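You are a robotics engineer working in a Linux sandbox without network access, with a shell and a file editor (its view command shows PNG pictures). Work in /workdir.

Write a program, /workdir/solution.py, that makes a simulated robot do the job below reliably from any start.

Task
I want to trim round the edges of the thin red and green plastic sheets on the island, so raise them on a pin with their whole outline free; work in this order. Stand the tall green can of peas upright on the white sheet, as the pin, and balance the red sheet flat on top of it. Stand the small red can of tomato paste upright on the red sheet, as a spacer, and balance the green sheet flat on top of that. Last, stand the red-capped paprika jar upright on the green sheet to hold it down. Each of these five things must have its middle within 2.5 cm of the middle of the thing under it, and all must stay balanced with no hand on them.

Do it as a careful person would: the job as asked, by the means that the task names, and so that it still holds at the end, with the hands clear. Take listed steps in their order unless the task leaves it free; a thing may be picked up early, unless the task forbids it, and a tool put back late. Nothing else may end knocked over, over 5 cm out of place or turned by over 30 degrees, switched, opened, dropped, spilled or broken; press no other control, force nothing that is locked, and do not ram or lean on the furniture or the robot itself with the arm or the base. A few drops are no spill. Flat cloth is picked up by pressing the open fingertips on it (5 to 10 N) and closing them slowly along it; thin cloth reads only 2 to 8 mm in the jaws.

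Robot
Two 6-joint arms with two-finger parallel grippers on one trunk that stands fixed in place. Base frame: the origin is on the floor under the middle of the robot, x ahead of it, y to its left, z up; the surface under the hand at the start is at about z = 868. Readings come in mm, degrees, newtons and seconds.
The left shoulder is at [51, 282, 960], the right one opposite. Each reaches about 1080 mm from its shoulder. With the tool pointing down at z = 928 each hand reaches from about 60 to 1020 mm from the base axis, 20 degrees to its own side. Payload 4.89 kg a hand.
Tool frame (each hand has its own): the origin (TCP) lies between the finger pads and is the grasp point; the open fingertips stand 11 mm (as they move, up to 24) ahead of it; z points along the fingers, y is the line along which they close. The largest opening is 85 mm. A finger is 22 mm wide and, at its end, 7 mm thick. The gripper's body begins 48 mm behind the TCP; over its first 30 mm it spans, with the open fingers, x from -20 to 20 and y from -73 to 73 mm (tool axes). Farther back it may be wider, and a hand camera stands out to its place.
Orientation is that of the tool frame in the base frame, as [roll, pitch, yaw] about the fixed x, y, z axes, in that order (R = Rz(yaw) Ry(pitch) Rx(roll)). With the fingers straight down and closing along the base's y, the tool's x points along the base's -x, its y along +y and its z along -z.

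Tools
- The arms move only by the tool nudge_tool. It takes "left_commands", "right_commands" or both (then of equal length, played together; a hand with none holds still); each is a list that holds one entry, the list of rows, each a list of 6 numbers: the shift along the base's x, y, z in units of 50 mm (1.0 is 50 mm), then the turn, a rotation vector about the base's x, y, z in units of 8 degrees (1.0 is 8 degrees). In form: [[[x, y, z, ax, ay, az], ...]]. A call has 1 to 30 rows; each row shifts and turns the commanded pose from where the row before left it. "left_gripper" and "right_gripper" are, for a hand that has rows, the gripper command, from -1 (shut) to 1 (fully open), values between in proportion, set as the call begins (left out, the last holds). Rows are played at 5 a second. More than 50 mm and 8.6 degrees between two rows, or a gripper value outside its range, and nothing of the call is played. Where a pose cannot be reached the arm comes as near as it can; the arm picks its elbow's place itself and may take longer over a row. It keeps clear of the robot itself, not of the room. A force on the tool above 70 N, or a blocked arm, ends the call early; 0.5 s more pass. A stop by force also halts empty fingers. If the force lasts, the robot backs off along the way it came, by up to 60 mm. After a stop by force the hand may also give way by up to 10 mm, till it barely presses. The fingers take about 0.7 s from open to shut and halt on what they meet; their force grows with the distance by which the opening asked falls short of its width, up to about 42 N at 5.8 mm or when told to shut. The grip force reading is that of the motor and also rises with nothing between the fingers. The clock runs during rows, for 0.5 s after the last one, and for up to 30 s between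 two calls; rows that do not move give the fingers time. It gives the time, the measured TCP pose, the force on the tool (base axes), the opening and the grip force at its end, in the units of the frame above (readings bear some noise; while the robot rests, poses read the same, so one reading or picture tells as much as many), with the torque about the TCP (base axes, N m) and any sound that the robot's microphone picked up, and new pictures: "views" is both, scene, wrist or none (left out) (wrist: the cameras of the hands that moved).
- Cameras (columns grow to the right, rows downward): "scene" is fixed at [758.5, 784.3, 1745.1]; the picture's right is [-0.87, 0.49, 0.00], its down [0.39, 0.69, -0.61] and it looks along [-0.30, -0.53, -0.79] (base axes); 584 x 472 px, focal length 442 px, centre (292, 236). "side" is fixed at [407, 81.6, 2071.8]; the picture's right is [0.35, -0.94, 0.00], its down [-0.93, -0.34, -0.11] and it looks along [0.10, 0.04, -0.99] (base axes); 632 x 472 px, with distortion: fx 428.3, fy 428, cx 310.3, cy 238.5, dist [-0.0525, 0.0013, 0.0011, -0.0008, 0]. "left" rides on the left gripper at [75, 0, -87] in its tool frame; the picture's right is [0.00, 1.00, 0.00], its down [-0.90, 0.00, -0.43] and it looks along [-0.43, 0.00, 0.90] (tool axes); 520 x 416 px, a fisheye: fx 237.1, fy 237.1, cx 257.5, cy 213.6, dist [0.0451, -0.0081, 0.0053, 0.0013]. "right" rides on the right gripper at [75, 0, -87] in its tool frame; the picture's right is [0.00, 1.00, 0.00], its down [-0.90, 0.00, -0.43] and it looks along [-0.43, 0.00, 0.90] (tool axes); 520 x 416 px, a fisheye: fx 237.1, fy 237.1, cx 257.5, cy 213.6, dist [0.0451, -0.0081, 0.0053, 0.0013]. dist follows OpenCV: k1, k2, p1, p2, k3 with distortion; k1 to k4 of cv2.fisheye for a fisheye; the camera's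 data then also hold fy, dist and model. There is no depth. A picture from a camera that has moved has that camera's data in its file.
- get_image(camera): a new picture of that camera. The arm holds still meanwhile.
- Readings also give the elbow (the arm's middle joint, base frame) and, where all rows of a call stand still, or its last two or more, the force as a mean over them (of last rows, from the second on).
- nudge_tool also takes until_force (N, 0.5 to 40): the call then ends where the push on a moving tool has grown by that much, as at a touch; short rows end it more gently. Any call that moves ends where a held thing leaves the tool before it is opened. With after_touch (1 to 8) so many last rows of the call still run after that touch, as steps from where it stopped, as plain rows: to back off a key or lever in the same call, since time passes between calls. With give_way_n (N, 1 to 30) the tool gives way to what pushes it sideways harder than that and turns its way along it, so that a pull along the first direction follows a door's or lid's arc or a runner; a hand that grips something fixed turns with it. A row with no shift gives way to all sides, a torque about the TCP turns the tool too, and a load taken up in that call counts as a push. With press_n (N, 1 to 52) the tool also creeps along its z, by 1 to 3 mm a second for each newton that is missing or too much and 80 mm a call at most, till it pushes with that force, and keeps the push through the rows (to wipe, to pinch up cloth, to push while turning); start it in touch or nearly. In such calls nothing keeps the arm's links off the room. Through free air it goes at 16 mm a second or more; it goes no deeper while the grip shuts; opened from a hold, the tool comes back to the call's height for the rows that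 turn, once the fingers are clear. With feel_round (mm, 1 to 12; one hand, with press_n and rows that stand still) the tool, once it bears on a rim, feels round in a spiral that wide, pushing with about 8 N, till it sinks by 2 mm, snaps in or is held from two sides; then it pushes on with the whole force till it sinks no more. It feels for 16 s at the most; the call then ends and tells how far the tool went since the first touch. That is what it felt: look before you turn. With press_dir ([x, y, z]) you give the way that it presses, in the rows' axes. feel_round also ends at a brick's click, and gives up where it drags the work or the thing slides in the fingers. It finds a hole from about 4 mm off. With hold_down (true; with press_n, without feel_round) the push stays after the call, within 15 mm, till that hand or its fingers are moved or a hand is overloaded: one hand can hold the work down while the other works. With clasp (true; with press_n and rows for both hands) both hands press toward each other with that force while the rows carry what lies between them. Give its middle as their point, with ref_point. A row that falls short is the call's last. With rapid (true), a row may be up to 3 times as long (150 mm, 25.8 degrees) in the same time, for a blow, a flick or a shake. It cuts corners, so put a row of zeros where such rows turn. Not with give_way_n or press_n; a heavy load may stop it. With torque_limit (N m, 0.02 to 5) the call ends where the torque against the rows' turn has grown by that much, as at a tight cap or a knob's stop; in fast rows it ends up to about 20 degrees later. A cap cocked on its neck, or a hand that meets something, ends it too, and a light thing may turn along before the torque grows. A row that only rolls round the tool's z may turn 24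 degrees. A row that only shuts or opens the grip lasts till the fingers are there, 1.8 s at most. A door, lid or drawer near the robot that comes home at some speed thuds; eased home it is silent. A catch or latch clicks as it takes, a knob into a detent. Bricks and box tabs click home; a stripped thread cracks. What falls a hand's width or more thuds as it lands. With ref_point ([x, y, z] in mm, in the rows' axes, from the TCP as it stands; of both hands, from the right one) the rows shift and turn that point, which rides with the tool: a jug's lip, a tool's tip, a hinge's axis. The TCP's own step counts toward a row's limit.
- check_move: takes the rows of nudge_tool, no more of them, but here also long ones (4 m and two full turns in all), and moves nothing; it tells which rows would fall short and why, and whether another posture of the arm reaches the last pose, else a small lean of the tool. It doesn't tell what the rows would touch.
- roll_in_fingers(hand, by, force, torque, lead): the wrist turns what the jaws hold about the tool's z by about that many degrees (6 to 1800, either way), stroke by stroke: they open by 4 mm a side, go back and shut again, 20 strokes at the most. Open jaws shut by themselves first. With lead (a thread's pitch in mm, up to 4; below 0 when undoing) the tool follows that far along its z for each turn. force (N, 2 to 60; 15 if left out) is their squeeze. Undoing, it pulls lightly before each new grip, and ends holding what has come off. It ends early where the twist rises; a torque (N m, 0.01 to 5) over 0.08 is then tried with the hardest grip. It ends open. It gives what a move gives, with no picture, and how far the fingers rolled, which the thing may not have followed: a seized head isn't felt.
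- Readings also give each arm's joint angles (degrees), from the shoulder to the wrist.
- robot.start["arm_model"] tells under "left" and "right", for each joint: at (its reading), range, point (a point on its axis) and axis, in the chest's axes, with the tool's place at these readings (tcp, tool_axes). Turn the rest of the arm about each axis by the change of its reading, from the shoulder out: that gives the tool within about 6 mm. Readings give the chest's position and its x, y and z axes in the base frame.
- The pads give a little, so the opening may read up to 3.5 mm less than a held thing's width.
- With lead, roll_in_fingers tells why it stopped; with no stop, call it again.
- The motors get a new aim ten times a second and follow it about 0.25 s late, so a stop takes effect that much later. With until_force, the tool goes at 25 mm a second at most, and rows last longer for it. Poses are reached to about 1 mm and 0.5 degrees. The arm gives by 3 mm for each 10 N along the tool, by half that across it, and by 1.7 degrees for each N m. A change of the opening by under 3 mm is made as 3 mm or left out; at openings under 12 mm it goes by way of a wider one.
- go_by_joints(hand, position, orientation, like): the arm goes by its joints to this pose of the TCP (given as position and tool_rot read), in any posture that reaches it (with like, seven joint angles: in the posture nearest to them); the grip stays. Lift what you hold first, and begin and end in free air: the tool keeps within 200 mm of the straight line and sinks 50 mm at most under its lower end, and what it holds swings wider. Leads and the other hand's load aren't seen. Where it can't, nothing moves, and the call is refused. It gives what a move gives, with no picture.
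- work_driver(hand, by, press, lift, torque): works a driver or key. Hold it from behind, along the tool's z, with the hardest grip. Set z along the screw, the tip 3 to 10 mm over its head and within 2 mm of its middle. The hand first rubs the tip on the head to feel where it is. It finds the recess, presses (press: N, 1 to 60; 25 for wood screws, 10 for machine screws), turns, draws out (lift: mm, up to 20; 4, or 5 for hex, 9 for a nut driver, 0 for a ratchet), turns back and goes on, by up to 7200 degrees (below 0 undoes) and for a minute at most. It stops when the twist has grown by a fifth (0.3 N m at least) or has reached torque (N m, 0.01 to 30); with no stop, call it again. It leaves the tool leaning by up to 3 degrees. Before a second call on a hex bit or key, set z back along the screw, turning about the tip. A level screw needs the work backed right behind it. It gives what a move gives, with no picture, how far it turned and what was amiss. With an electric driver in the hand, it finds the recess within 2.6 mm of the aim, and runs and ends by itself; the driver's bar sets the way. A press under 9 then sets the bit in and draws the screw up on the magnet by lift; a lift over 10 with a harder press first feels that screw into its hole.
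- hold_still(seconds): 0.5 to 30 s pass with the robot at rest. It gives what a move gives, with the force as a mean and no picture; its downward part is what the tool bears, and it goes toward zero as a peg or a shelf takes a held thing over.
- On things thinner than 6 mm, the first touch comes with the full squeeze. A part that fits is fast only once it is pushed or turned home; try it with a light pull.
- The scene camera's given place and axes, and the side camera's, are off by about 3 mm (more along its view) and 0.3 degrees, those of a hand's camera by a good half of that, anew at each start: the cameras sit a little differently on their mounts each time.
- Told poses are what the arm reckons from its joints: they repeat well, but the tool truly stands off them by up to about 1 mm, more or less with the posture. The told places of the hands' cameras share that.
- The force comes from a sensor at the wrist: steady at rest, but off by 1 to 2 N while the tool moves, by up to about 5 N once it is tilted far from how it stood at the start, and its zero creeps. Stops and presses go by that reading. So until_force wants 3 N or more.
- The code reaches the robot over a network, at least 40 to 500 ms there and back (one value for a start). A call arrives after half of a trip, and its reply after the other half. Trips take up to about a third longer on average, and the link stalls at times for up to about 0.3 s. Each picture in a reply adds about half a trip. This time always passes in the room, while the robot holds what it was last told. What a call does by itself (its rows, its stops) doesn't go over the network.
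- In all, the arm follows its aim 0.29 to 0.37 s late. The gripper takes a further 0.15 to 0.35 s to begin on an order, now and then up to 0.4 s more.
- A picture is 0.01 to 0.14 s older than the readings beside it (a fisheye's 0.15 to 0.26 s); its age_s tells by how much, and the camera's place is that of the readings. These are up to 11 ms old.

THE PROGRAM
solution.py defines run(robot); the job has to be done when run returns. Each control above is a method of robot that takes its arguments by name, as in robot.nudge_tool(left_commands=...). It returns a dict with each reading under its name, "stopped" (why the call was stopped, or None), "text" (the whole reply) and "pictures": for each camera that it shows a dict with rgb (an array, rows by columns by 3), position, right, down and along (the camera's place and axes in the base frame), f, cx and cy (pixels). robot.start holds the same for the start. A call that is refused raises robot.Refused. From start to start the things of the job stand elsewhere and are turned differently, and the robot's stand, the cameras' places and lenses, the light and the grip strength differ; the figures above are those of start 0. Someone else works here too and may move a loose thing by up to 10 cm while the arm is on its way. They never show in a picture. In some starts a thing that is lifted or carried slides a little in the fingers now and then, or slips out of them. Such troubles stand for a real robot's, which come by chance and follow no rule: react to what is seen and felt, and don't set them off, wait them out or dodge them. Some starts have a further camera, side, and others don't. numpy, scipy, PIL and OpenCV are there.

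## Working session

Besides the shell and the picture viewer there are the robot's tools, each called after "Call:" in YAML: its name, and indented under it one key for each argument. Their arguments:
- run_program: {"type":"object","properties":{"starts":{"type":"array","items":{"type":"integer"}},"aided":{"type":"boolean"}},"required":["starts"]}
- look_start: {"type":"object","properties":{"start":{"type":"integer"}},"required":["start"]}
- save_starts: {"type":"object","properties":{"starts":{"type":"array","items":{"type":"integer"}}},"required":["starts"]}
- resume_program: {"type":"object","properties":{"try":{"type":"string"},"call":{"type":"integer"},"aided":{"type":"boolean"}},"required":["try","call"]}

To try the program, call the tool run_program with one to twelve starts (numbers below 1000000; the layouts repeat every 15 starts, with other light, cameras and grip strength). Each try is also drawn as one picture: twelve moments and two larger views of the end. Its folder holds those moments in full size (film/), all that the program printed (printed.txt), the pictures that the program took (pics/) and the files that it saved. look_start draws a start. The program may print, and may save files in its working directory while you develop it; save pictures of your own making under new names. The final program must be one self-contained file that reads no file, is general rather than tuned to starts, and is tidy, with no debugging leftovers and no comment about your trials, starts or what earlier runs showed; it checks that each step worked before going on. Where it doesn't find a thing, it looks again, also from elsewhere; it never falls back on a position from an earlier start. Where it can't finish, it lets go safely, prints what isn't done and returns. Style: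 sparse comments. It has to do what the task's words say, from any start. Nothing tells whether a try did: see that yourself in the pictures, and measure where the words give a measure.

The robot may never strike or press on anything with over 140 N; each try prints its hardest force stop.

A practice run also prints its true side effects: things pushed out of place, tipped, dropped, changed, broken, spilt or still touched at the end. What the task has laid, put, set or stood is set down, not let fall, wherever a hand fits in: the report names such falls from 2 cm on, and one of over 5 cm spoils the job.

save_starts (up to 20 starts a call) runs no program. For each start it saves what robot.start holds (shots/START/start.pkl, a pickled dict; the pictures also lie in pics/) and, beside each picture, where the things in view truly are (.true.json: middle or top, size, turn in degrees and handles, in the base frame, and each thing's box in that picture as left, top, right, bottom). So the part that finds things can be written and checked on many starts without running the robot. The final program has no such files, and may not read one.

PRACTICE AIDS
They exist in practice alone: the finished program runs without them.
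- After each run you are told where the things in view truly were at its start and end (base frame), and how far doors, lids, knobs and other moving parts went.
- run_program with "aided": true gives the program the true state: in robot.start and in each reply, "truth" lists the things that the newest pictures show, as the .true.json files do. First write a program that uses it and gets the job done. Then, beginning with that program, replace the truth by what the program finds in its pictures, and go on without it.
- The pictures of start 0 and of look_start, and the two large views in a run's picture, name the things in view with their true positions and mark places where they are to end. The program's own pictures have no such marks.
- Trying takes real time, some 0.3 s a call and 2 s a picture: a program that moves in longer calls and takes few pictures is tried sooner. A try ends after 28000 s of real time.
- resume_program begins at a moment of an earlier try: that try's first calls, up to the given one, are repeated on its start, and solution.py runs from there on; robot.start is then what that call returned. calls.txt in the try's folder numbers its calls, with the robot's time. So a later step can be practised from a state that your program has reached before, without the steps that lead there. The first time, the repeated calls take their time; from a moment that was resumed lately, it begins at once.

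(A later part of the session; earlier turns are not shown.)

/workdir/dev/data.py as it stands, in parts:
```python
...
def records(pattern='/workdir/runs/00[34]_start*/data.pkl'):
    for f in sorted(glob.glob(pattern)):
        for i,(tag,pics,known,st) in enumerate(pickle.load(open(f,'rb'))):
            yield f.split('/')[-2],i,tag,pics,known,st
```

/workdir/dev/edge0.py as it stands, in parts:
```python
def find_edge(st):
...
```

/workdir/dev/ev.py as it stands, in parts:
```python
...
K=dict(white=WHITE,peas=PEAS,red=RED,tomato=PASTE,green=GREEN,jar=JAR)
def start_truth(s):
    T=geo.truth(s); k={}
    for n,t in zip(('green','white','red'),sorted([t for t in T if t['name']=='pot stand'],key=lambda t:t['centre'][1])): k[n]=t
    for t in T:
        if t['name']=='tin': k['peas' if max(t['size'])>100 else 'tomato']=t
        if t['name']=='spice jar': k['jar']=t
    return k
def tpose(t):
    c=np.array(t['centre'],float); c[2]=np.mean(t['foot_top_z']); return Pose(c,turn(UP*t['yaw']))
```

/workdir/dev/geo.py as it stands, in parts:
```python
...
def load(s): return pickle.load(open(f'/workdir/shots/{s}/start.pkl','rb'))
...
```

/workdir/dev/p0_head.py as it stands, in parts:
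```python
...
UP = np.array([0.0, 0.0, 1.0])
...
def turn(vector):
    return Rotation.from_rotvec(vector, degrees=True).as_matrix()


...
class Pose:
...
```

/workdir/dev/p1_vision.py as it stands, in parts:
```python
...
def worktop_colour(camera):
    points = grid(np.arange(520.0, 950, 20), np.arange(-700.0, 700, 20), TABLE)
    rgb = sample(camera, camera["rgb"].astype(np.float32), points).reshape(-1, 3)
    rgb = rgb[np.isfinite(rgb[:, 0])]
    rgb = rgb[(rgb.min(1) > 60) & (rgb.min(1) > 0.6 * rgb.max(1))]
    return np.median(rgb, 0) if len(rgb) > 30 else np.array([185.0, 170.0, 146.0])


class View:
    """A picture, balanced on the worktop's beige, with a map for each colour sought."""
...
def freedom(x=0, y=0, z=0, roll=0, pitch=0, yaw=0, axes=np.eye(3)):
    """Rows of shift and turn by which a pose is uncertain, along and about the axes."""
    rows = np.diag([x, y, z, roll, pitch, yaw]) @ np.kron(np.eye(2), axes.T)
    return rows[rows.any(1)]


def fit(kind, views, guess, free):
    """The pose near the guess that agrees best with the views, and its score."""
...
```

```bash
cd /workdir/dev && ls -la && cat p0_head.py p1_vision.py
```

```text
total 68
drwxr-xr-x 2 agent agent  4096 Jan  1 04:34 .
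drwxr-xr-x 7 agent agent  4096 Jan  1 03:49 ..
-rw-r--r-- 1 agent agent   263 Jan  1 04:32 data.py
-rw-r--r-- 1 agent agent  2050 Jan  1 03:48 e1.py
-rw-r--r-- 1 agent agent  7090 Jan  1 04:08 e2.py
-rw-r--r-- 1 agent agent   462 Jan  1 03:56 edge0.py
-rw-r--r-- 1 agent agent   683 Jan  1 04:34 ev.py
-rw-r--r-- 1 agent agent  2089 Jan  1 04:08 explib.py
-rw-r--r-- 1 agent agent  1406 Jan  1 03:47 geo.py
-rw-r--r-- 1 agent agent  1807 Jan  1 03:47 kin.py
-rw-r--r-- 1 agent agent  2367 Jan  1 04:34 p0_head.py
-rw-r--r-- 1 agent agent 10579 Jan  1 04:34 p1_vision.py
-rw-r--r-- 1 agent agent   479 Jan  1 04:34 t1.py
"""Stack peas, red sheet, tomato paste, green sheet and paprika on the white sheet.

Lengths are in mm and angles in degrees, in the robot's base frame.
"""
from dataclasses import dataclass
from itertools import product

import cv2
import numpy as np
from scipy.spatial.transform import Rotation

TABLE = 868.0
UP = np.array([0.0, 0.0, 1.0])
AREA = ((330.0, 960.0), (-820.0, 820.0))
SHEET_HALF = np.array([110.0, 70.0, 3.0])


@dataclass(frozen=True)
class Kind:
    """A sheet (no radius), or a can or jar with a coloured band or cap."""
    name: str
    colour: str
    height: float = 6.0
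    radius: float = 0.0
    band: tuple = ()
    cap_radius: float = 0.0
    grip_depth: float = 0.0


WHITE = Kind("white sheet", "white")
PEAS = Kind("can of peas", "green", 108.0, 36.5, (55.0, 104.0), grip_depth=22.0)
RED = Kind("red sheet", "red")
PASTE = Kind("can of tomato paste", "red", 70.0, 26.5, (54.0, 66.0), grip_depth=22.0)
GREEN = Kind("green sheet", "green")
JAR = Kind("paprika jar", "red", 95.0, 24.0, (78.0, 95.0), 19.5, grip_depth=30.0)
STACK = (WHITE, PEAS, RED, PASTE, GREEN, JAR)


def unit(v):
    return v / (np.linalg.norm(v, axis=-1, keepdims=True) + 1e-9)


def turn(vector):
    return Rotation.from_rotvec(vector, degrees=True).as_matrix()


def turn_between(start, end):
    return Rotation.from_matrix(end @ start.T).as_rotvec(degrees=True)


def heading(degrees):
    return turn(UP * degrees)[:, 0]


def bearing(v):
    return np.degrees(np.arctan2(v[1], v[0]))


@dataclass
class Pose:
    at: np.ndarray
    axes: np.ndarray

    def __matmul__(self, other):
        return Pose(self.at + self.axes @ other.at, self.axes @ other.axes)

    def inverse(self):
        return Pose(-self.axes.T @ self.at, self.axes.T)

    def shifted(self, by):
        return Pose(self.at + by, self.axes)

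    def raised_to(self, z):
        return self.shifted(UP * (z - self.at[2]))

    def toward(self, other, part):
        return Pose(self.at + part * (other.at - self.at),
                    turn(part * turn_between(self.axes, other.axes)) @ self.axes)

    def gap_to(self, other):
        """Distance and angle to another pose."""
        return np.linalg.norm(other.at - self.at), np.linalg.norm(turn_between(self.axes, other.axes))

    @property
    def tilt(self):
        return np.degrees(np.arccos(np.clip(self.axes[2, 2], -1, 1)))


# ---------------------------------------------------------------- seeing

def project(camera, points):
    """Pixel columns and rows of base-frame points; far outside for what is behind the lens."""
    axes = np.array([camera["right"], camera["down"], camera["along"]])
    x, y, z = np.moveaxis((points - np.asarray(camera["position"])) @ axes.T, -1, 0)
    k = camera.get("dist")
    if camera.get("model") == "fisheye":
        r = np.hypot(x, y) + 1e-9
        t = np.arctan2(r, z)
        t2 = t * t
        scale = t * (1 + t2 * (k[0] + t2 * (k[1] + t2 * (k[2] + t2 * k[3])))) / r
        u, v, seen = x * scale, y * scale, t < 1.08
    else:
        u, v = x / np.maximum(z, 1.0), y / np.maximum(z, 1.0)
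        r2 = u * u + v * v
        seen = (z > 1) & (r2 < 2)
        if k is not None:
            gain = 1 + r2 * (k[0] + r2 * (k[1] + r2 * k[4]))
            u, v = (u * gain + 2 * k[2] * u * v + k[3] * (r2 + 2 * u * u),
                    v * gain + 2 * k[3] * u * v + k[2] * (r2 + 2 * v * v))
    column = np.where(seen, camera["cx"] + camera["f"] * u, -99)
    row = np.where(seen, camera["cy"] + camera.get("fy", camera["f"]) * v, -99)
    return column.astype(np.float32), row.astype(np.float32)


def sample(camera, image, points):
    """Image values at a 2-D array of points; NaN where they are out of view."""
    return cv2.remap(image, *project(camera, points), cv2.INTER_LINEAR, borderValue=(np.nan,) * 4)


def grid(xs, ys, z):
    return np.stack(np.meshgrid(xs, ys, [z], indexing="ij"), -1)[:, :, 0]


def worktop_colour(camera):
    points = grid(np.arange(520.0, 950, 20), np.arange(-700.0, 700, 20), TABLE)
    rgb = sample(camera, camera["rgb"].astype(np.float32), points).reshape(-1, 3)
    rgb = rgb[np.isfinite(rgb[:, 0])]
    rgb = rgb[(rgb.min(1) > 60) & (rgb.min(1) > 0.6 * rgb.max(1))]
    return np.median(rgb, 0) if len(rgb) > 30 else np.array([185.0, 170.0, 146.0])


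class View:
    """A picture, balanced on the worktop's beige, with a map for each colour sought."""

    def __init__(self, camera, cast):
        self.camera = camera
        self.eye = np.asarray(camera["position"], float)
        gain = np.array([1.09, 1.0, 0.86]) * cast[1] / cast / worktop_colour(camera)[1]
        self.rgb = cv2.GaussianBlur(camera["rgb"].astype(np.float32), (0, 0), 0.7) * gain.astype(np.float32)
        r, g, b = cv2.split(self.rgb)
        neutral = np.clip(np.minimum(b / (r + 0.02) - 0.8, 1.4 - b / (r + 0.02)) / 0.15, 0, 1)
        neutral *= np.clip(2 - 15 * np.abs(g / (r + b + 0.02) - 0.495), 0, 1)
        maps = {"red": (r - g - np.maximum(g - b, 0)) / (r + 0.06) / 0.35,
                "green": (g - np.maximum(r, b)) / (g + 0.06) / 0.25,
                "white": neutral * np.clip((b - 0.55) / 0.45, 0, 1.3)}
        self.layers = {name: np.dstack([self.rgb, np.maximum(m, 0)]) for name, m in maps.items()}

    def amount(self, colour, points):
        return np.clip(np.nan_to_num(sample(self.camera, self.layers[colour], points)[..., 3]), 0, 1)

    def edge(self, colour, points, along, outward, blur):
        """Strength of any edge at the points, and of one that has the colour inside."""
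        ray = points - self.eye
        across = unit(np.cross(along, ray))
        across *= np.sign((across * outward).sum(-1, keepdims=True))
        across *= blur * np.linalg.norm(ray, axis=-1, keepdims=True) / self.camera["f"]
        inner = sample(self.camera, self.layers[colour], points - across)
        outer = sample(self.camera, self.layers[colour], points + across)
        step = np.nan_to_num(inner - outer)
        level = np.nan_to_num(inner + outer)[..., :3].mean(-1) + 0.5
        plain = np.tanh(7 * np.linalg.norm(step[..., :3], axis=-1) / level)
        return plain, np.tanh(2 * step[..., 3]) * (0.4 + 0.6 * plain)


def sheet_score(kind, view, at, axes, blur):
    """How well each of many poses of a sheet agrees with a view, up to 1."""
    long, short = np.linspace(-100, 100, 14), np.linspace(-60, 60, 9)
    rim = np.array([(x, s * 70, 3, 0, s, 0) for s in (-1, 1) for x in long]
                   + [(s * 110, y, 3, s, 0, 0) for s in (-1, 1) for y in short], float)
    face = np.array(list(product((-95, -50, 0, 50, 95), (-55, 0, 55), (3,))), float)
    to_base = axes.transpose(0, 2, 1)
    points, outward = at[:, None] + rim[:, :3] @ to_base, rim[:, 3:] @ to_base
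    normal = axes[:, None, :, 2]
    if kind is not WHITE:
        points = points - 6 * normal * (((view.eye - points) * outward).sum(-1, keepdims=True) > 0)
    plain, coloured = view.edge(kind.colour, points, np.cross(normal, outward), outward, blur)
    if kind is WHITE:
        coloured = 0.6 * coloured + 0.4 * plain * view.amount(kind.colour, points - 8 * outward)
    filled = view.amount(kind.colour, at[:, None] + face @ to_base).mean(1)
    return coloured.mean(1) * np.minimum(1, 0.3 + filled)


def can_score(kind, view, at, axes, blur):
    """How well each of many poses of a can or jar agrees with a view, up to 1."""
    axis, sight = axes[:, None, :, 2], (view.eye - at)[:, None]
    rise = (sight * axis).sum(-1, keepdims=True)
    front = unit(sight - rise * axis)
    side = np.cross(axis, front)
    radius = kind.cap_radius or kind.radius
    half = np.arccos(np.minimum(radius / ((sight * front).sum(-1, keepdims=True) + 1e-6), 0.98))
    foot = at[:, None] - axis * kind.height / 2
    low, high = kind.band

    def spot(angle, z, r=radius):
        radial = np.cos(angle) * front + np.sin(angle) * side
        return foot + r * radial + z * axis, radial

    def arc(angle, z, outward=None):
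        points, radial = spot(angle, z)
        outward = radial if outward is None else outward
        return [e.mean(1) for e in view.edge(kind.colour, points, np.cross(axis, radial), outward, blur)]

    def flanks(z0, z1):
        points, radial = spot(half * np.repeat([-1, 1], 3)[:, None], np.tile(np.linspace(z0, z1, 3), 2)[:, None])
        return [e.mean(1) for e in view.edge(kind.colour, points, axis, radial, blur)]

    def amount(angle, z, r=radius):
        return view.amount(kind.colour, spot(angle, z, r)[0]).mean(1)

    near = half * np.linspace(-0.8, 0.8, 9)[:, None]
    far = half + (2 * np.pi - 2 * half) * np.linspace(0.03, 0.97, 14)[:, None]
    around = np.arange(6)[:, None] * np.pi / 3
    from_above = rise > kind.height / 2
    lid = amount(around, kind.height, 0.6 * radius)
    band = amount(near, high - 0.3 * (high - low))
    if kind.cap_radius:
        rim = arc(far, kind.height)
        top = np.where(from_above[:, 0, 0], 0.3 * rim[0] + 0.7 * rim[1], arc(near, high, axis)[1])
        edges = (0.5 * top + 0.15 * flanks(low + 2, high - 2)[1] + 0.15 * flanks(15, 55)[1]
                 + 0.1 * arc(near, low, -axis)[0] + 0.1 * arc(near, 4, -axis)[0])
        return edges * np.where(from_above[:, 0, 0], lid, band) * band
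    rim = arc(far, np.where(rise > 0, kind.height, 0))[0]
    edges = (0.28 * rim + 0.22 * arc(near, high, axis)[1] + 0.22 * arc(near, low, -axis)[1]
             + 0.08 * flanks(low + 3, high - 3)[1] + 0.1 * flanks(12, low - 6)[0] + 0.1 * arc(near, 4, -axis)[0])
    label = amount(near, 0.55 * low)
    return edges * np.minimum(1, 0.15 + 1.5 * band) * (1 - lid * from_above[:, 0, 0]) * (1 - 0.6 * label)


def score(kind, views, at, axes, blur):
    """Agreement of poses with several views: the best one counts most."""
    one = can_score if kind.radius else sheet_score
    each = np.maximum([one(kind, view, at, axes, blur) for view in views], 0)
    return 0.6 * each.max(0) + 0.4 * each.mean(0)


def freedom(x=0, y=0, z=0, roll=0, pitch=0, yaw=0, axes=np.eye(3)):
    """Rows of shift and turn by which a pose is uncertain, along and about the axes."""
    rows = np.diag([x, y, z, roll, pitch, yaw]) @ np.kron(np.eye(2), axes.T)
    return rows[rows.any(1)]


def fit(kind, views, guess, free):
    """The pose near the guess that agrees best with the views, and its score."""
    random = np.random.default_rng(0)
    mean, spread = np.zeros(len(free)), np.eye(len(free))
    count = 50 * len(free)
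    for blur in np.geomspace(5, 1.5, 8 + len(free)):
        draws = mean + random.standard_normal((count, len(free))) @ np.linalg.cholesky(spread).T
        draws[0] = mean
        moves = draws @ free
        at, axes = guess.at + moves[:, :3], turn(moves[:, 3:]) @ guess.axes
        scores = score(kind, views, at, axes, blur)
        best = np.argsort(0.003 * (draws ** 2).sum(1) - scores)[:count // 8]
        mean = draws[best].mean(0)
        spread = 0.2 * spread + np.cov(draws[best].T).reshape(spread.shape) + 1e-5 * np.eye(len(free))
    return Pose(at[best[0]], axes[best[0]]), scores[best[0]]


def lying(yaw):
    return turn(UP * yaw) @ turn([0, 90, 0])


def search(kind, views, floor, toppled=False, area=AREA):
    """The best pose anywhere in the area of a thing that rests at the height of the floor."""
    if not kind.radius:
        pitch, lift, turns = 9, 3, [turn(UP * yaw) for yaw in range(0, 180, 6)]
    elif toppled:
        pitch, lift, turns = 6, kind.radius, [lying(yaw) for yaw in range(0, 360, 15)]
    else:
        pitch, lift, turns = 3, kind.height / 2, [np.eye(3)]
    places = grid(np.arange(*area[0], pitch), np.arange(*area[1], pitch), floor + lift)
    tries = []
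    for axes in turns:
        if kind.radius:
            middle = places + axes[:, 2] * (np.mean(kind.band) - kind.height / 2)
            sights = [view.eye - middle for view in views]
            fronts = [unit(s - (s @ axes[:, 2])[..., None] * axes[:, 2]) for s in sights]
            radius = kind.cap_radius or kind.radius
            shown = [v.amount(kind.colour, middle + radius * f) for v, f in zip(views, fronts)]
        else:
            corners = [axes @ (x, y, 3) for x, y in product((-85, 85), (-45, 45))]
            shown = [np.mean([v.amount(kind.colour, places + c) for c in corners], 0) - 0.25 for v in views]
        at = places[np.max(shown, 0) > 0.35]
        for part in np.array_split(at, len(at) // 3000 + 1) if len(at) else []:
            scores = score(kind, views, part, np.broadcast_to(axes, (len(part), 3, 3)), 3.0)
            tries += [(scores[i], Pose(part[i], axes)) for i in np.argsort(-scores)[:200]]
    seeds = []
    for _, pose in sorted(tries, key=lambda t: -t[0]):
        if len(seeds) < 4 and all(np.linalg.norm(pose.at - s.at) > 20 or pose.gap_to(s)[1] > 90 for s in seeds):
            seeds.append(pose)
    free = freedom(x=pitch, y=pitch, yaw=7 * (len(turns) > 1))
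    return max((fit(kind, views, seed, free) for seed in seeds), key=lambda t: t[1], default=(None, 0.0))
```

```bash
cd /workdir/dev && cat kin.py edge0.py data.py ev.py t1.py; ls ../runs | head -40
```

```text
import numpy as np
from scipy.spatial.transform import Rotation as Rot
from scipy.optimize import least_squares
from geo import load
class Arm:
    def __init__(s,st,side):
        m=st['arm_model'][side]; s.at=np.array(m['at']); s.rng=np.array(m['range'])
        o=np.array(st['chest position'])
        s.P=np.array(m['point'])+o; s.A=np.array(m['axis']); s.tcp=np.array(m['tcp'])+o; s.R=np.array(m['tool_axes']).T
    def fk(s,q):
        R=np.eye(3); t=np.zeros(3); pts=[];ax=[]
        for i in range(7):
            pts.append(R@s.P[i]+t); ax.append(R@s.A[i])
            if i==2: continue
            Ri=Rot.from_rotvec(s.A[i]*np.radians(q[i]-s.at[i])).as_matrix()
            t=R@(s.P[i]-Ri@s.P[i])+t; R=R@Ri
        return R@s.tcp+t,R@s.R,np.array(pts),np.array(ax)
    def ik(s,p,R,q0):
        q=np.array(q0,float); idx=[0,1,3,4,5,6]
        for _ in range(60):
            P,Q,pts,ax=s.fk(q)
            e=np.r_[(p-P)/300,Rot.from_matrix(R@Q.T).as_rotvec()]
            if np.linalg.norm(e)<1e-4: return q
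            J=np.vstack([np.cross(ax[idx],P-pts[idx]).T/300,ax[idx].T])
            dq=np.linalg.solve(J.T@J+1e-4*np.eye(6),J.T@e); dq*=min(1,.4/np.abs(dq).max())
            q[idx]+=np.degrees(dq)
        return None
    def all(s,p,R):
        out=[]; rs=np.random.RandomState(0)
        for _ in range(40):
            q=s.ik(p,R,rs.uniform(s.rng[:,0],s.rng[:,1]))
            if q is None: continue
            mid=s.rng.mean(1); q=(q-mid+180)%360-180+mid
            if (q<s.rng[:,0]-1e-6).any() or (q>s.rng[:,1]+1e-6).any(): continue
            if not any(np.abs(q-o).max()<2 for o in out): out.append(q)
        return out
def level(yaw,up):
    z=np.array([np.cos(np.radians(yaw)),np.sin(np.radians(yaw)),0]); y=np.array([0,0,up*1.]); return np.column_stack([np.cross(y,z),y,z])
def find_edge(st):
    tot=0; xs=np.arange(300,600,2.)
    for p in st['pictures'].values():
        X,Y=np.meshgrid(xs,np.arange(-500,600,5.),indexing='ij')
        uv=project(p,np.stack([X,Y,np.full(X.shape,868.)],-1)).astype(np.float32)
        o=cv2.remap(p['rgb'],uv[...,0],uv[...,1],cv2.INTER_LINEAR).astype(float)
        g=np.zeros(len(xs)); g[3:-3]=np.linalg.norm(np.median(o[6:]-o[:-6],axis=1),axis=1); tot=tot+np.sqrt(g)
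    return xs[np.argmax(tot)]
import pickle,glob,numpy as np
def records(pattern='/workdir/runs/00[34]_start*/data.pkl'):
    for f in sorted(glob.glob(pattern)):
        for i,(tag,pics,known,st) in enumerate(pickle.load(open(f,'rb'))):
            yield f.split('/')[-2],i,tag,pics,known,st
import time,sys
from data import records
import geo
exec(open('p0_head.py').read()+open('p1_vision.py').read())
np.set_printoptions(precision=1,suppress=True,linewidth=200)
K=dict(white=WHITE,peas=PEAS,red=RED,tomato=PASTE,green=GREEN,jar=JAR)
def start_truth(s):
    T=geo.truth(s); k={}
    for n,t in zip(('green','white','red'),sorted([t for t in T if t['name']=='pot stand'],key=lambda t:t['centre'][1])): k[n]=t
    for t in T:
        if t['name']=='tin': k['peas' if max(t['size'])>100 else 'tomato']=t
        if t['name']=='spice jar': k['jar']=t
    return k
def tpose(t):
    c=np.array(t['centre'],float); c[2]=np.mean(t['foot_top_z']); return Pose(c,turn(UP*t['yaw']))
exec(open('ev.py').read())
cams=sys.argv[1].split(',')
for s in eval(sys.argv[2]):
    d=geo.load(s); k=start_truth(s); V=[View(p,worktop_colour(p)) for c,p in d['pictures'].items() if c in cams]
    line=f'{s:3d}'; t0=time.time()
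    for n,kind in K.items():
        pose,sc=search(kind,V,TABLE)
        e=np.linalg.norm(pose.at[:2]-k[n]['centre'][:2]) if pose else 999
        line+=f' | {n} {sc:.2f} {e:5.1f}'+('!!' if e>12 else '  ')
    print(line,f'{time.time()-t0:.1f}s')
002_start0
003_start1
004_start0
004_start1
004_start10
004_start13
004_start2
004_start3
004_start4
004_start5
004_start6
004_start7
004_start8
004_start9
```

```bash
cd /workdir/dev && cat explib.py e2.py; python3 - <<'E'
import geo,json,numpy as np
d=geo.load(0)
print({k:v for k,v in d.items() if k not in('pictures','text','arm_model')})
print(json.dumps(d['arm_model']['right']))
print(list(d['pictures']['left'].keys()))
E
nproc; free -g | head -2
```

```text
import numpy as np
from scipy.spatial.transform import Rotation as Rot
np.set_printoptions(precision=2,suppress=True,linewidth=200)
def down(yaw=0): return Rot.from_euler('z',yaw,degrees=True).as_matrix()@np.diag([-1.,1,-1])
def level(yaw,up):
    z=np.array([np.cos(np.radians(yaw)),np.sin(np.radians(yaw)),0]); y=np.array([0,0,up*1.]); return np.column_stack([np.cross(y,z),y,z])
class B:
    def __init__(s,robot): s.r=robot; s.st=robot.start; s.T=robot.start.get('truth')
    def p(s,h): return np.array(s.st[h+'_position'],float)
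    def R(s,h): return Rot.from_euler('xyz',s.st[h+'_tool_rot'],degrees=True).as_matrix()
    def show(s,h,tag=''):
        t=s.st; print(tag,h,'t',t['clock'],'p',t[h+'_position'],'r',t[h+'_tool_rot'],'F',t[h+'_ft_force'],'T',t[h+'_ft_torque'],'w',t[h+'_gripper_width'],t[h+'_gripper_force'],'stop',t['stopped'])
    def rows(s,h,p,R,step):
        d=np.array(p,float)-s.p(h); w=Rot.from_matrix(R@s.R(h).T).as_rotvec(degrees=True) if R is not None else np.zeros(3)
        n=max(1,int(np.ceil(max(np.linalg.norm(d)/step,np.linalg.norm(w)/7))))
        return [list(np.r_[d/n/50,w/n/8])]*n
    def go(s,h,p,R=None,g=None,step=40,tag='',**kw):
        rows=s.rows(h,p,R,step)
        for i in range(0,len(rows),30):
            a={h+'_commands':[rows[i:i+30]],**kw}
            if g is not None: a[h+'_gripper']=g
            s.st=s.r.nudge_tool(**a)
            if s.st['stopped']: break
        s.show(h,tag)
    def grip(s,h,g,n=4,tag=''):
        s.st=s.r.nudge_tool(**{h+'_commands':[[[0]*6]*n],h+'_gripper':g}); s.show(h,tag)
    def look(s,c,names=('tin','pot stand','spice jar')):
        o=s.r.get_image(camera=c); s.T=o.get('truth')
        for t in s.T or []:
            if t['name'] in names: print('    ',c,t['name'],t['centre'],t['yaw'],t['tilt'],t['foot_top_z'])
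        return o
    def joints(s,h,p,R,like=None):
        e=Rot.from_matrix(R).as_euler('xyz',degrees=True)
        a=dict(hand=h,position=[float(v) for v in p],orientation=[float(v) for v in e])
        if like is not None: a['like']=like
        s.st=s.r.go_by_joints(**a)
import pickle
CAN={'peas':(36.5,108),'tomato':(26.5,70),'jar':(24,95)}
class Job(B):
    def __init__(s,robot):
        super().__init__(robot); s.known={}; s.data=[]
        T=robot.start['truth']; sh=sorted([t for t in T if t['name']=='pot stand'],key=lambda t:t['centre'][1])
        for n,t in zip(('green','white','red'),sh): s.known[n]=t
        s.note(T); s.data.append(('start',robot.start['pictures'],dict(s.known),{k:v for k,v in robot.start.items() if k not in('pictures','truth')}))
    def note(s,T):
        for t in T or []:
            if t['name']=='tin': s.known['peas' if max(t['size'])>100 else 'tomato']=t
            elif t['name']=='spice jar': s.known['jar']=t
        sh=[t for t in T or [] if t['name']=='pot stand']
        left=['green','white','red']
        pairs=sorted((np.linalg.norm(np.subtract(t['centre'],s.known[n]['centre'])),i,n) for i,t in enumerate(sh) for n in left); used=set()
        for d,i,n in pairs:
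            if n in left and i not in used: s.known[n]=sh[i]; left.remove(n); used.add(i)
    def see(s,tag,*cams,show=()):
        pics={}
        for c in cams:
            o=s.r.get_image(camera=c); pics.update(o['pictures']); s.note(o['truth'])
        s.data.append((tag,pics,dict(s.known),{k:v for k,v in s.st.items() if k not in('pictures','truth')}))
        for n in show:
            t=s.known[n]; print('    ',tag,n,t['centre'],t['yaw'],t['tilt'],t['foot_top_z'])
    def c(s,n): return np.array(s.known[n]['centre'],float)
    def show(s,h,tag=''):
        if tag or s.st['stopped']: super().show(h,tag)
    def high(s,h,p,R,z=1200,**k):
        a=s.p(h); z=max(z,p[2])
        if a[2]<z-5: s.go(h,[a[0],a[1],z])
        s.go(h,[p[0],p[1],z],R,**k)
        if p[2]<z-1: s.go(h,p,R)
    def park(s,h): s.high(h,[470,480 if h=='left' else -480,1200],down(),g=1)
    def held(s,h,n,tag,*cams):
        s.see(tag+' '+n,*cams); rel=s.c(n)-s.p(h); t=s.known[n]
        if s.rel is None: s.rel=rel; s.t0=s.st['clock']; return True
        d=rel-s.rel; s.rel=rel
        if np.linalg.norm(d)>3 or s.st['stopped']: print('EVENT',n,tag,'dt',round(s.st['clock']-s.t0,1),'shift',d,'hand',s.p(h),'now',t['centre'],t['yaw'],t['tilt'],'w',s.st[h+'_gripper_width'],s.st[h+'_gripper_force'],(s.st['stopped'] or '')[:60])
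        return np.linalg.norm(d)<18 and not s.st['stopped']
    def show(s,h,tag=''):
        if tag: super().show(h,tag)
    def can(s,h,n,on):
        r,H=CAN[n]; o='right' if h=='left' else 'left'; sg=1 if h=='left' else -1
        for att in range(6):
            c=s.c(n); top=c[2]+H/2
            if s.known[n]['tilt']>10: print('EVENT FALLEN',n); return False
            s.high(h,[c[0]-20,c[1],top+70],down(),g=1); s.see('hover '+n,h)
            if np.linalg.norm(s.c(n)-c)>5: print('EVENT MOVED',n,s.c(n)-c,s.known[n]['yaw']); continue
            s.go(h,[c[0],c[1],top+25],down()); s.go(h,[c[0],c[1],top-20],down(),step=10,until_force=8)
            s.grip(h,-1); s.rel=None; s.held(h,n,'gripped',h)
            t=s.c(on); z=t[2]+3+H-20; zc=868+H-20+60; k=170 if n!='peas' else 0
            way=[('lift',[c[0],c[1],max(zc,top)]),('stage',[t[0],t[1]+sg*k,max(zc,top)])]
            if k: way+=[('up',[t[0],t[1]+sg*k,z+20])]
            way+=[('over',[t[0],t[1],z+20])]; ok=True
            for tag,p in way:
                s.go(h,p,down(),step=25)
                if not s.held(h,n,tag,h): ok=False; break
            if not ok:
                s.grip(h,1); s.go(h,s.p(h)+[0,0,80],down()); s.see('lost '+n,h,o,'scene',show=[n]); continue
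            p=s.p(h); p[:2]+=(s.c(on)-s.c(n))[:2]; gap=s.known[n]['foot_top_z'][0]-s.known[on]['foot_top_z'][1]
            s.go(h,p-[0,0,gap-6],down(),step=10)
            s.go(h,p-[0,0,gap+6],step=2,until_force=3.5,tag='touch')
            s.grip(h,1); p=s.p(h)
            s.go(h,p+[0,0,50],step=15); s.go(h,p+[-20,0,90]); s.see('placed '+n,h,'scene',show=[n,on]); return True
    def sheet(s,h,n,on,edge):
        o='right' if h=='left' else 'left'; sg=1 if h=='right' else -1
        for big in range(4):
            if s.known[n]['tilt']>5: print('EVENT LEANING',n); return False
            for att in range(5):
                c=s.c(n); s.high(o,[c[0]+10,c[1],1090],down(),g=1); s.see('hover '+n,o)
                if np.linalg.norm(s.c(n)-c)>5: print('EVENT MOVED',n,s.c(n)-c,s.known[n]['yaw']); continue
                yaw=(s.known[n]['yaw']+90)%180-90; dx=edge+35-c[0]
                if abs(dx)<5 and abs(yaw)<4: break
                s.go(o,[c[0]+15,c[1],893],down(yaw),step=30); s.go(o,[c[0]+15,c[1],878],step=2,until_force=4)
                k=int(abs(dx)/8)+2
                s.st=s.r.nudge_tool(**{o+'_commands':[[[0]*6]*3+[[dx/k/50,0,0,0,0,-yaw/k/8]]*k]},press_n=10)
                s.go(o,s.p(o)+[0,0,40],step=20); s.see('dragged '+n,o)
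            c=s.c(n); z=s.known[on]['foot_top_z'][1]+3; t=s.c(on)
            s.high(o,[t[0]+10,t[1]+sg*60,z+220],down(),z=1250)
            R=level(42*sg,sg); d=R[:,2]; g=c+[-82,-55*sg,0]
            s.high(h,[450,-330*sg,1200],down())
            s.joints(h,[400,-100*sg,1120],R,like=[25,0,0,120,30,-65,-90*sg if h=='right' else 90])
            pre=g-65*d
            s.go(h,[pre[0],pre[1],1020],R,g=0); s.go(h,pre,R,tag='pre'); s.see('pre '+n,o,h)
            if np.linalg.norm(s.c(n)-c)>5: print('EVENT MOVED late',n,s.c(n)-c)
            g+=s.c(n)-c; c=s.c(n)
            s.go(h,g,R,step=10,until_force=6); s.grip(h,-1); s.rel=None; s.held(h,n,'gripped',o)
            ok=True
            for tag,p in (('lift',g+[0,0,15]),('in',g+[60,0,15]),('up',[g[0]+60,g[1],z+20]),('over',g-c+[t[0],t[1],z+20])):
                s.go(h,p,R,step=20)
                if not s.held(h,n,tag,o): ok=False; break
            if ok:
                p=s.p(h); p[:2]+=(s.c(on)-s.c(n))[:2]; gap=s.c(n)[2]-z
                s.go(h,p-[0,0,gap-6],R,step=10); s.see('side '+n,h)
                s.go(h,p-[0,0,gap+6],step=1.5,until_force=3,tag='touch')
            else: s.see('lost '+n,h,'scene','side',show=[n])
            s.grip(h,-0.3)
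            s.go(h,s.p(h)-90*d,R,step=15); s.see('placed '+n,o,h,'scene',show=[n,on])
            p=s.p(h); s.go(h,[min(p[0],400),p[1],1120],R); s.go(h,[400,-100*sg,1120],R); s.joints(h,[450,-330*sg,1200],down(),like=[10,0,0,85,85,90,10])
            if ok: return True
def run(robot):
    j=Job(robot)
    try:
        x=[t['centre'][0] for t in robot.start['truth'] if t['name']=='nut dish']
        p=robot.start['pictures']
        edge=find_edge(robot.start); print('edge',edge)
        j.high('right',[j.c('white')[0]-30,j.c('white')[1]-100,1200],down()); j.see('survey','right',show=['white']); j.park('right')
        if not j.can('left','peas','white'): return
        if not j.sheet('right','red','peas',edge): return
        if not j.can('left','tomato','red'): return
        j.park('left')
        if not j.sheet('left','green','tomato',edge): return
        if not j.can('right','jar','green'): return
        j.park('right'); j.see('end','left','right','scene','side',show=['white','peas','red','tomato','green','jar'])
    finally:
        pickle.dump(j.data,open('data.pkl','wb'))
{'stopped': None, 'clock': 0.0, 'left_position': [498.4, 256.8, 1178.2], 'left_tool_rot': [-180.0, 0.0, 180.0], 'left_ft_force': [0.0, 0.0, 0.0], 'left_ft_torque': [0.0, 0.0, 0.0], 'left_gripper_width': 85.2, 'left_gripper_force': 0.1, 'left_joint angles': [3.8, -5.7, 0.0, 90.2, 84.5, 90.0, 3.7], 'left_elbow': [16.8, 416.1, 1383.0], 'right_position': [534.1, -170.2, 1183.2], 'right_tool_rot': [180.0, 0.0, -180.0], 'right_ft_force': [0.0, 0.0, 0.0], 'right_ft_torque': [0.0, 0.0, 0.0], 'right_gripper_width': 85.2, 'right_gripper_force': 0.0, 'right_joint angles': [13.3, 3.9, 0.0, 80.1, 84.0, 90.0, 13.3], 'right_elbow': [86.9, -407.1, 1384.0], 'chest position': [-0.1, 0.2, 959.9], 'chest axes': [[1.0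, 0.0, 0.0], [0.0, 1.0, 0.0], [0.0, 0.0, 1.0]]}
{"at": [13.3, 3.91, 0.0, 80.06, 83.96, 90.01, 13.31], "range": [[-170.0, 170.0], [-95.0, 112.0], [0.0, 0.0], [2.0, 164.0], [-66.0, 273.0], [-170.0, 170.0], [-175.0, 175.0]], "point": [[60.0, -420.0, 0.0], [28.2, -285.7, 0.0], [28.2, -285.7, 0.0], [86.6, -406.5, 424.0], [466.0, -316.8, 465.2], [436.7, -193.2, 465.2], [534.1, -170.2, 365.2]], "axis": [[0.0, 0.0, 1.0], [-0.2301, 0.9732, 0.0], [0.0, 0.0, 0.0], [-0.2301, 0.9732, 0.0], [0.2301, -0.9732, 0.0], [-0.9732, -0.2301, 0.0001], [0.0, -0.0003, -1.0]], "slides": [false, false, false, false, false, false, false], "tcp": [534.1, -170.3, 223.2], "tool_axes": [[-1.0, 0.0002, 0.0], [0.0002, 1.0, -0.0003], [0.0, -0.0003, -1.0]]}
['position', 'right', 'down', 'along', 'f', 'cx', 'cy', 'fy', 'dist', 'model', 'age_s', 'rgb']
2
               total        used        free      shared  buff/cache   available
Mem:               3           0           3           0           0           3
```

View /workdir/start0/pics/000_scene.png

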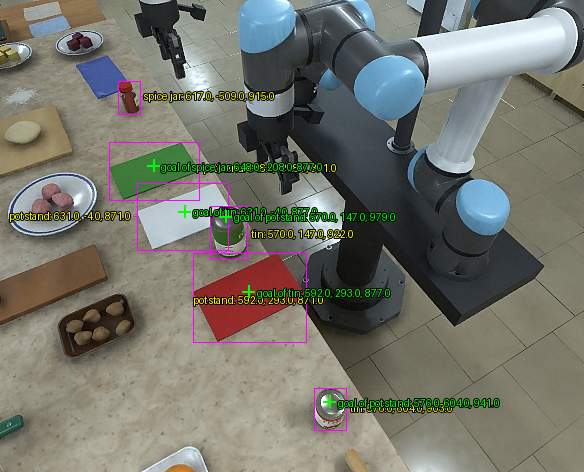

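```bash
cd /workdir/dev && cat > lay.py <<'E'
exec(open('ev.py').read())
from geo import project as gp
exec(open('edge0.py').read().replace('project','gp'))
for s in range(15):
    k=start_truth(s); d=geo.load(s)
    print(s,'edge',int(find_edge(d)),'side' if 'side' in d['pictures'] else '    ',' '.join(f"{n}({k[n]['centre'][0]:.0f},{k[n]['centre'][1]:.0f}"+(f",{k[n]['yaw']:.0f})" if n=='white' else ')') for n in K))
E
python3 lay.py; python3 t1.py scene,left,right "range(15)"
```

```text
0 edge 504 side white(631,-4,178) peas(570,147) red(592,293) tomato(576,604) green(648,-208) jar(617,-509)
1 edge 448 side white(610,112,0) peas(714,315) red(548,270) tomato(641,527) green(628,-55) jar(646,-216)
2 edge 402 side white(559,-102,-172) peas(660,50) red(572,170) tomato(687,324) green(541,-291) jar(638,-541)
3 edge 450 side white(556,98,78) peas(710,271) red(543,354) tomato(629,576) green(634,-108) jar(519,-479)
4 edge 396 side white(539,80,-13) peas(454,255) red(511,429) tomato(580,569) green(495,-155) jar(532,-497)
5 edge 400 side white(561,-120,161) peas(685,239) red(510,130) tomato(445,390) green(559,-370) jar(495,-637)
6 edge 448 side white(592,76,2) peas(710,214) red(583,387) tomato(543,530) green(609,-104) jar(500,-387)
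7 edge 456 side white(629,158,19) peas(733,383) red(528,425) tomato(538,580) green(610,-151) jar(673,-344)
8 edge 502 side white(624,-34,56) peas(734,212) red(580,432) tomato(739,534) green(585,-252) jar(617,-371)
9 edge 452 side white(545,45,162) peas(588,279) red(567,439) tomato(707,635) green(587,-141) jar(831,-352)
10 edge 502 side white(630,70,2) peas(739,262) red(652,408) tomato(694,612) green(582,-121) jar(707,-349)
11 edge 448 side white(630,73,-177) peas(710,227) red(564,352) tomato(723,663) green(606,-113) jar(829,-324)
12 edge 450 side white(623,-9,62) peas(717,194) red(542,261) tomato(631,496) green(547,-380) jar(794,-407)
13 edge 396 side white(511,-195,149) peas(660,150) red(532,273) tomato(612,598) green(525,-428) jar(682,-364)
14 edge 500 side white(628,-4,-12) peas(765,256) red(594,296) tomato(620,437) green(599,-195) jar(658,-477)
  0 | white 0.74   2.7   | peas 0.72   1.9   | red 0.83   2.2   | tomato 0.58  10.0   | green 0.83   2.7   | jar 0.72   7.6   4.3s
  1 | white 0.90   2.2   | peas 0.72   3.9   | red 0.91   1.9   | tomato 0.73   3.6   | green 0.86   2.9   | jar 0.67   5.7   4.1s
  2 | white 0.94   1.0   | peas 0.70   3.5   | red 0.88   4.1   | tomato 0.63   3.1   | green 0.94   2.0   | jar 0.80   0.9   4.4s
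  3 | white 0.91   1.1   | peas 0.74   1.6   | red 0.92   1.7   | tomato 0.69   2.3   | green 0.85   1.3   | jar 0.79   4.8   4.3s
  4 | white 0.91   4.0   | peas 0.76   0.2   | red 0.92   3.3   | tomato 0.66   3.3   | green 0.86   4.8   | jar 0.81   1.7   4.0s
  5 | white 0.86   3.1   | peas 0.75   2.2   | red 0.93   2.1   | tomato 0.56   3.6   | green 0.83   2.5   | jar 0.80   5.9   4.0s
  6 | white 0.87   2.6   | peas 0.59  11.9   | red 0.93   2.3   | tomato 0.58  12.4!! | green 0.79   2.8   | jar 0.69   0.3   4.1s
  7 | white 0.85   4.1   | peas 0.53   5.7   | red 0.90   2.9   | tomato 0.49  15.8!! | green 0.81   5.1   | jar 0.75   6.4   4.1s
  8 | white 0.83   4.8   | peas 0.78   1.5   | red 0.86   1.8   | tomato 0.36   7.8   | green 0.84   1.5   | jar 0.79   3.6   4.1s
  9 | white 0.86   3.9   | peas 0.72   2.9   | red 0.85   3.6   | tomato 0.65  18.3!! | green 0.77   1.7   | jar 0.58   2.9   4.6s
 10 | white 0.88   2.7   | peas 0.65   5.8   | red 0.90   0.9   | tomato 0.66   7.5   | green 0.88   2.7   | jar 0.69   0.0   4.1s
 11 | white 0.88   1.9   | peas 0.70   1.1   | red 0.98   1.8   | tomato 0.69   1.7   | green 0.94   1.0   | jar 0.71   1.5   4.0s
 12 | white 0.91   1.9   | peas 0.77   2.0   | red 0.93   2.1   | tomato 0.58   4.2   | green 0.87   2.1   | jar 0.79   3.9   4.2s
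 13 | white 0.87   2.4   | peas 0.72   6.3   | red 0.93   2.7   | tomato 0.69   9.7   | green 0.79   2.8   | jar 0.68   2.2   4.1s
 14 | white 0.81   9.8   | peas 0.67   9.8   | red 0.89   2.7   | tomato 0.51  13.9!! | green 0.86   3.0   | jar 0.76  11.5   4.0s
```

```bash
cd /workdir/dev && cat > t2.py <<'E'
exec(open('ev.py').read())
from collections import defaultdict
res=defaultdict(list); rs=np.random.RandomState(0)
ARM=dict(peas='left',tomato='left',jar='right',red='left',green='right')
for run,i,tag,pics,known,st in records():
    if tag=='start': cast={c:worktop_colour(p) for c,p in pics.items()}; continue
    w=tag.split()
    if len(w)<2 or w[0] in('lost','side'): continue
    n=w[1]; kind=K[n]; t=known[n]
    if t['tilt']>8: continue
    cam=ARM[n]; V=[View(pics[cam],cast[cam])]
    T=tpose(t); todo=[(n,T)]
    if w[0] in('stage','up','over','placed'): 
        on=list(K)[list(K).index(n)-1]; todo.append((on,tpose(known[on])))
    for m,T in todo:
        kind=K[m]
        g=Pose(T.at+np.r_[rs.uniform(-8,8,2),0],turn(UP*rs.uniform(-3,3))@T.axes)
        p,sc=fit(kind,V,g,freedom(x=8,y=8,yaw=0 if kind.radius else 3))
        res[(w[0],n,m)].append((*(p.at-T.at)[:2],sc,run))
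for k,v in res.items():
    a=np.array([x[:3] for x in v]); e=np.hypot(a[:,0],a[:,1])
    print(f'{str(k):38s} n={len(v):2d} mean',a[:,:2].mean(0),f'med {np.median(e):.1f} max {e.max():.1f} ({v[e.argmax()][3]}) score {a[:,2].min():.2f} {np.median(a[:,2]):.2f}')
E
time python3 t2.py
```

```text
Traceback (most recent call last):
  File "/workdir/dev/t2.py", line 11, in <module>
    cam=ARM[n]; V=[View(pics[cam],cast[cam])]
                        ~~~~^^^^^
KeyError: 'left'

real	0m1.011s
user	0m1.106s
sys	0m0.090s
```

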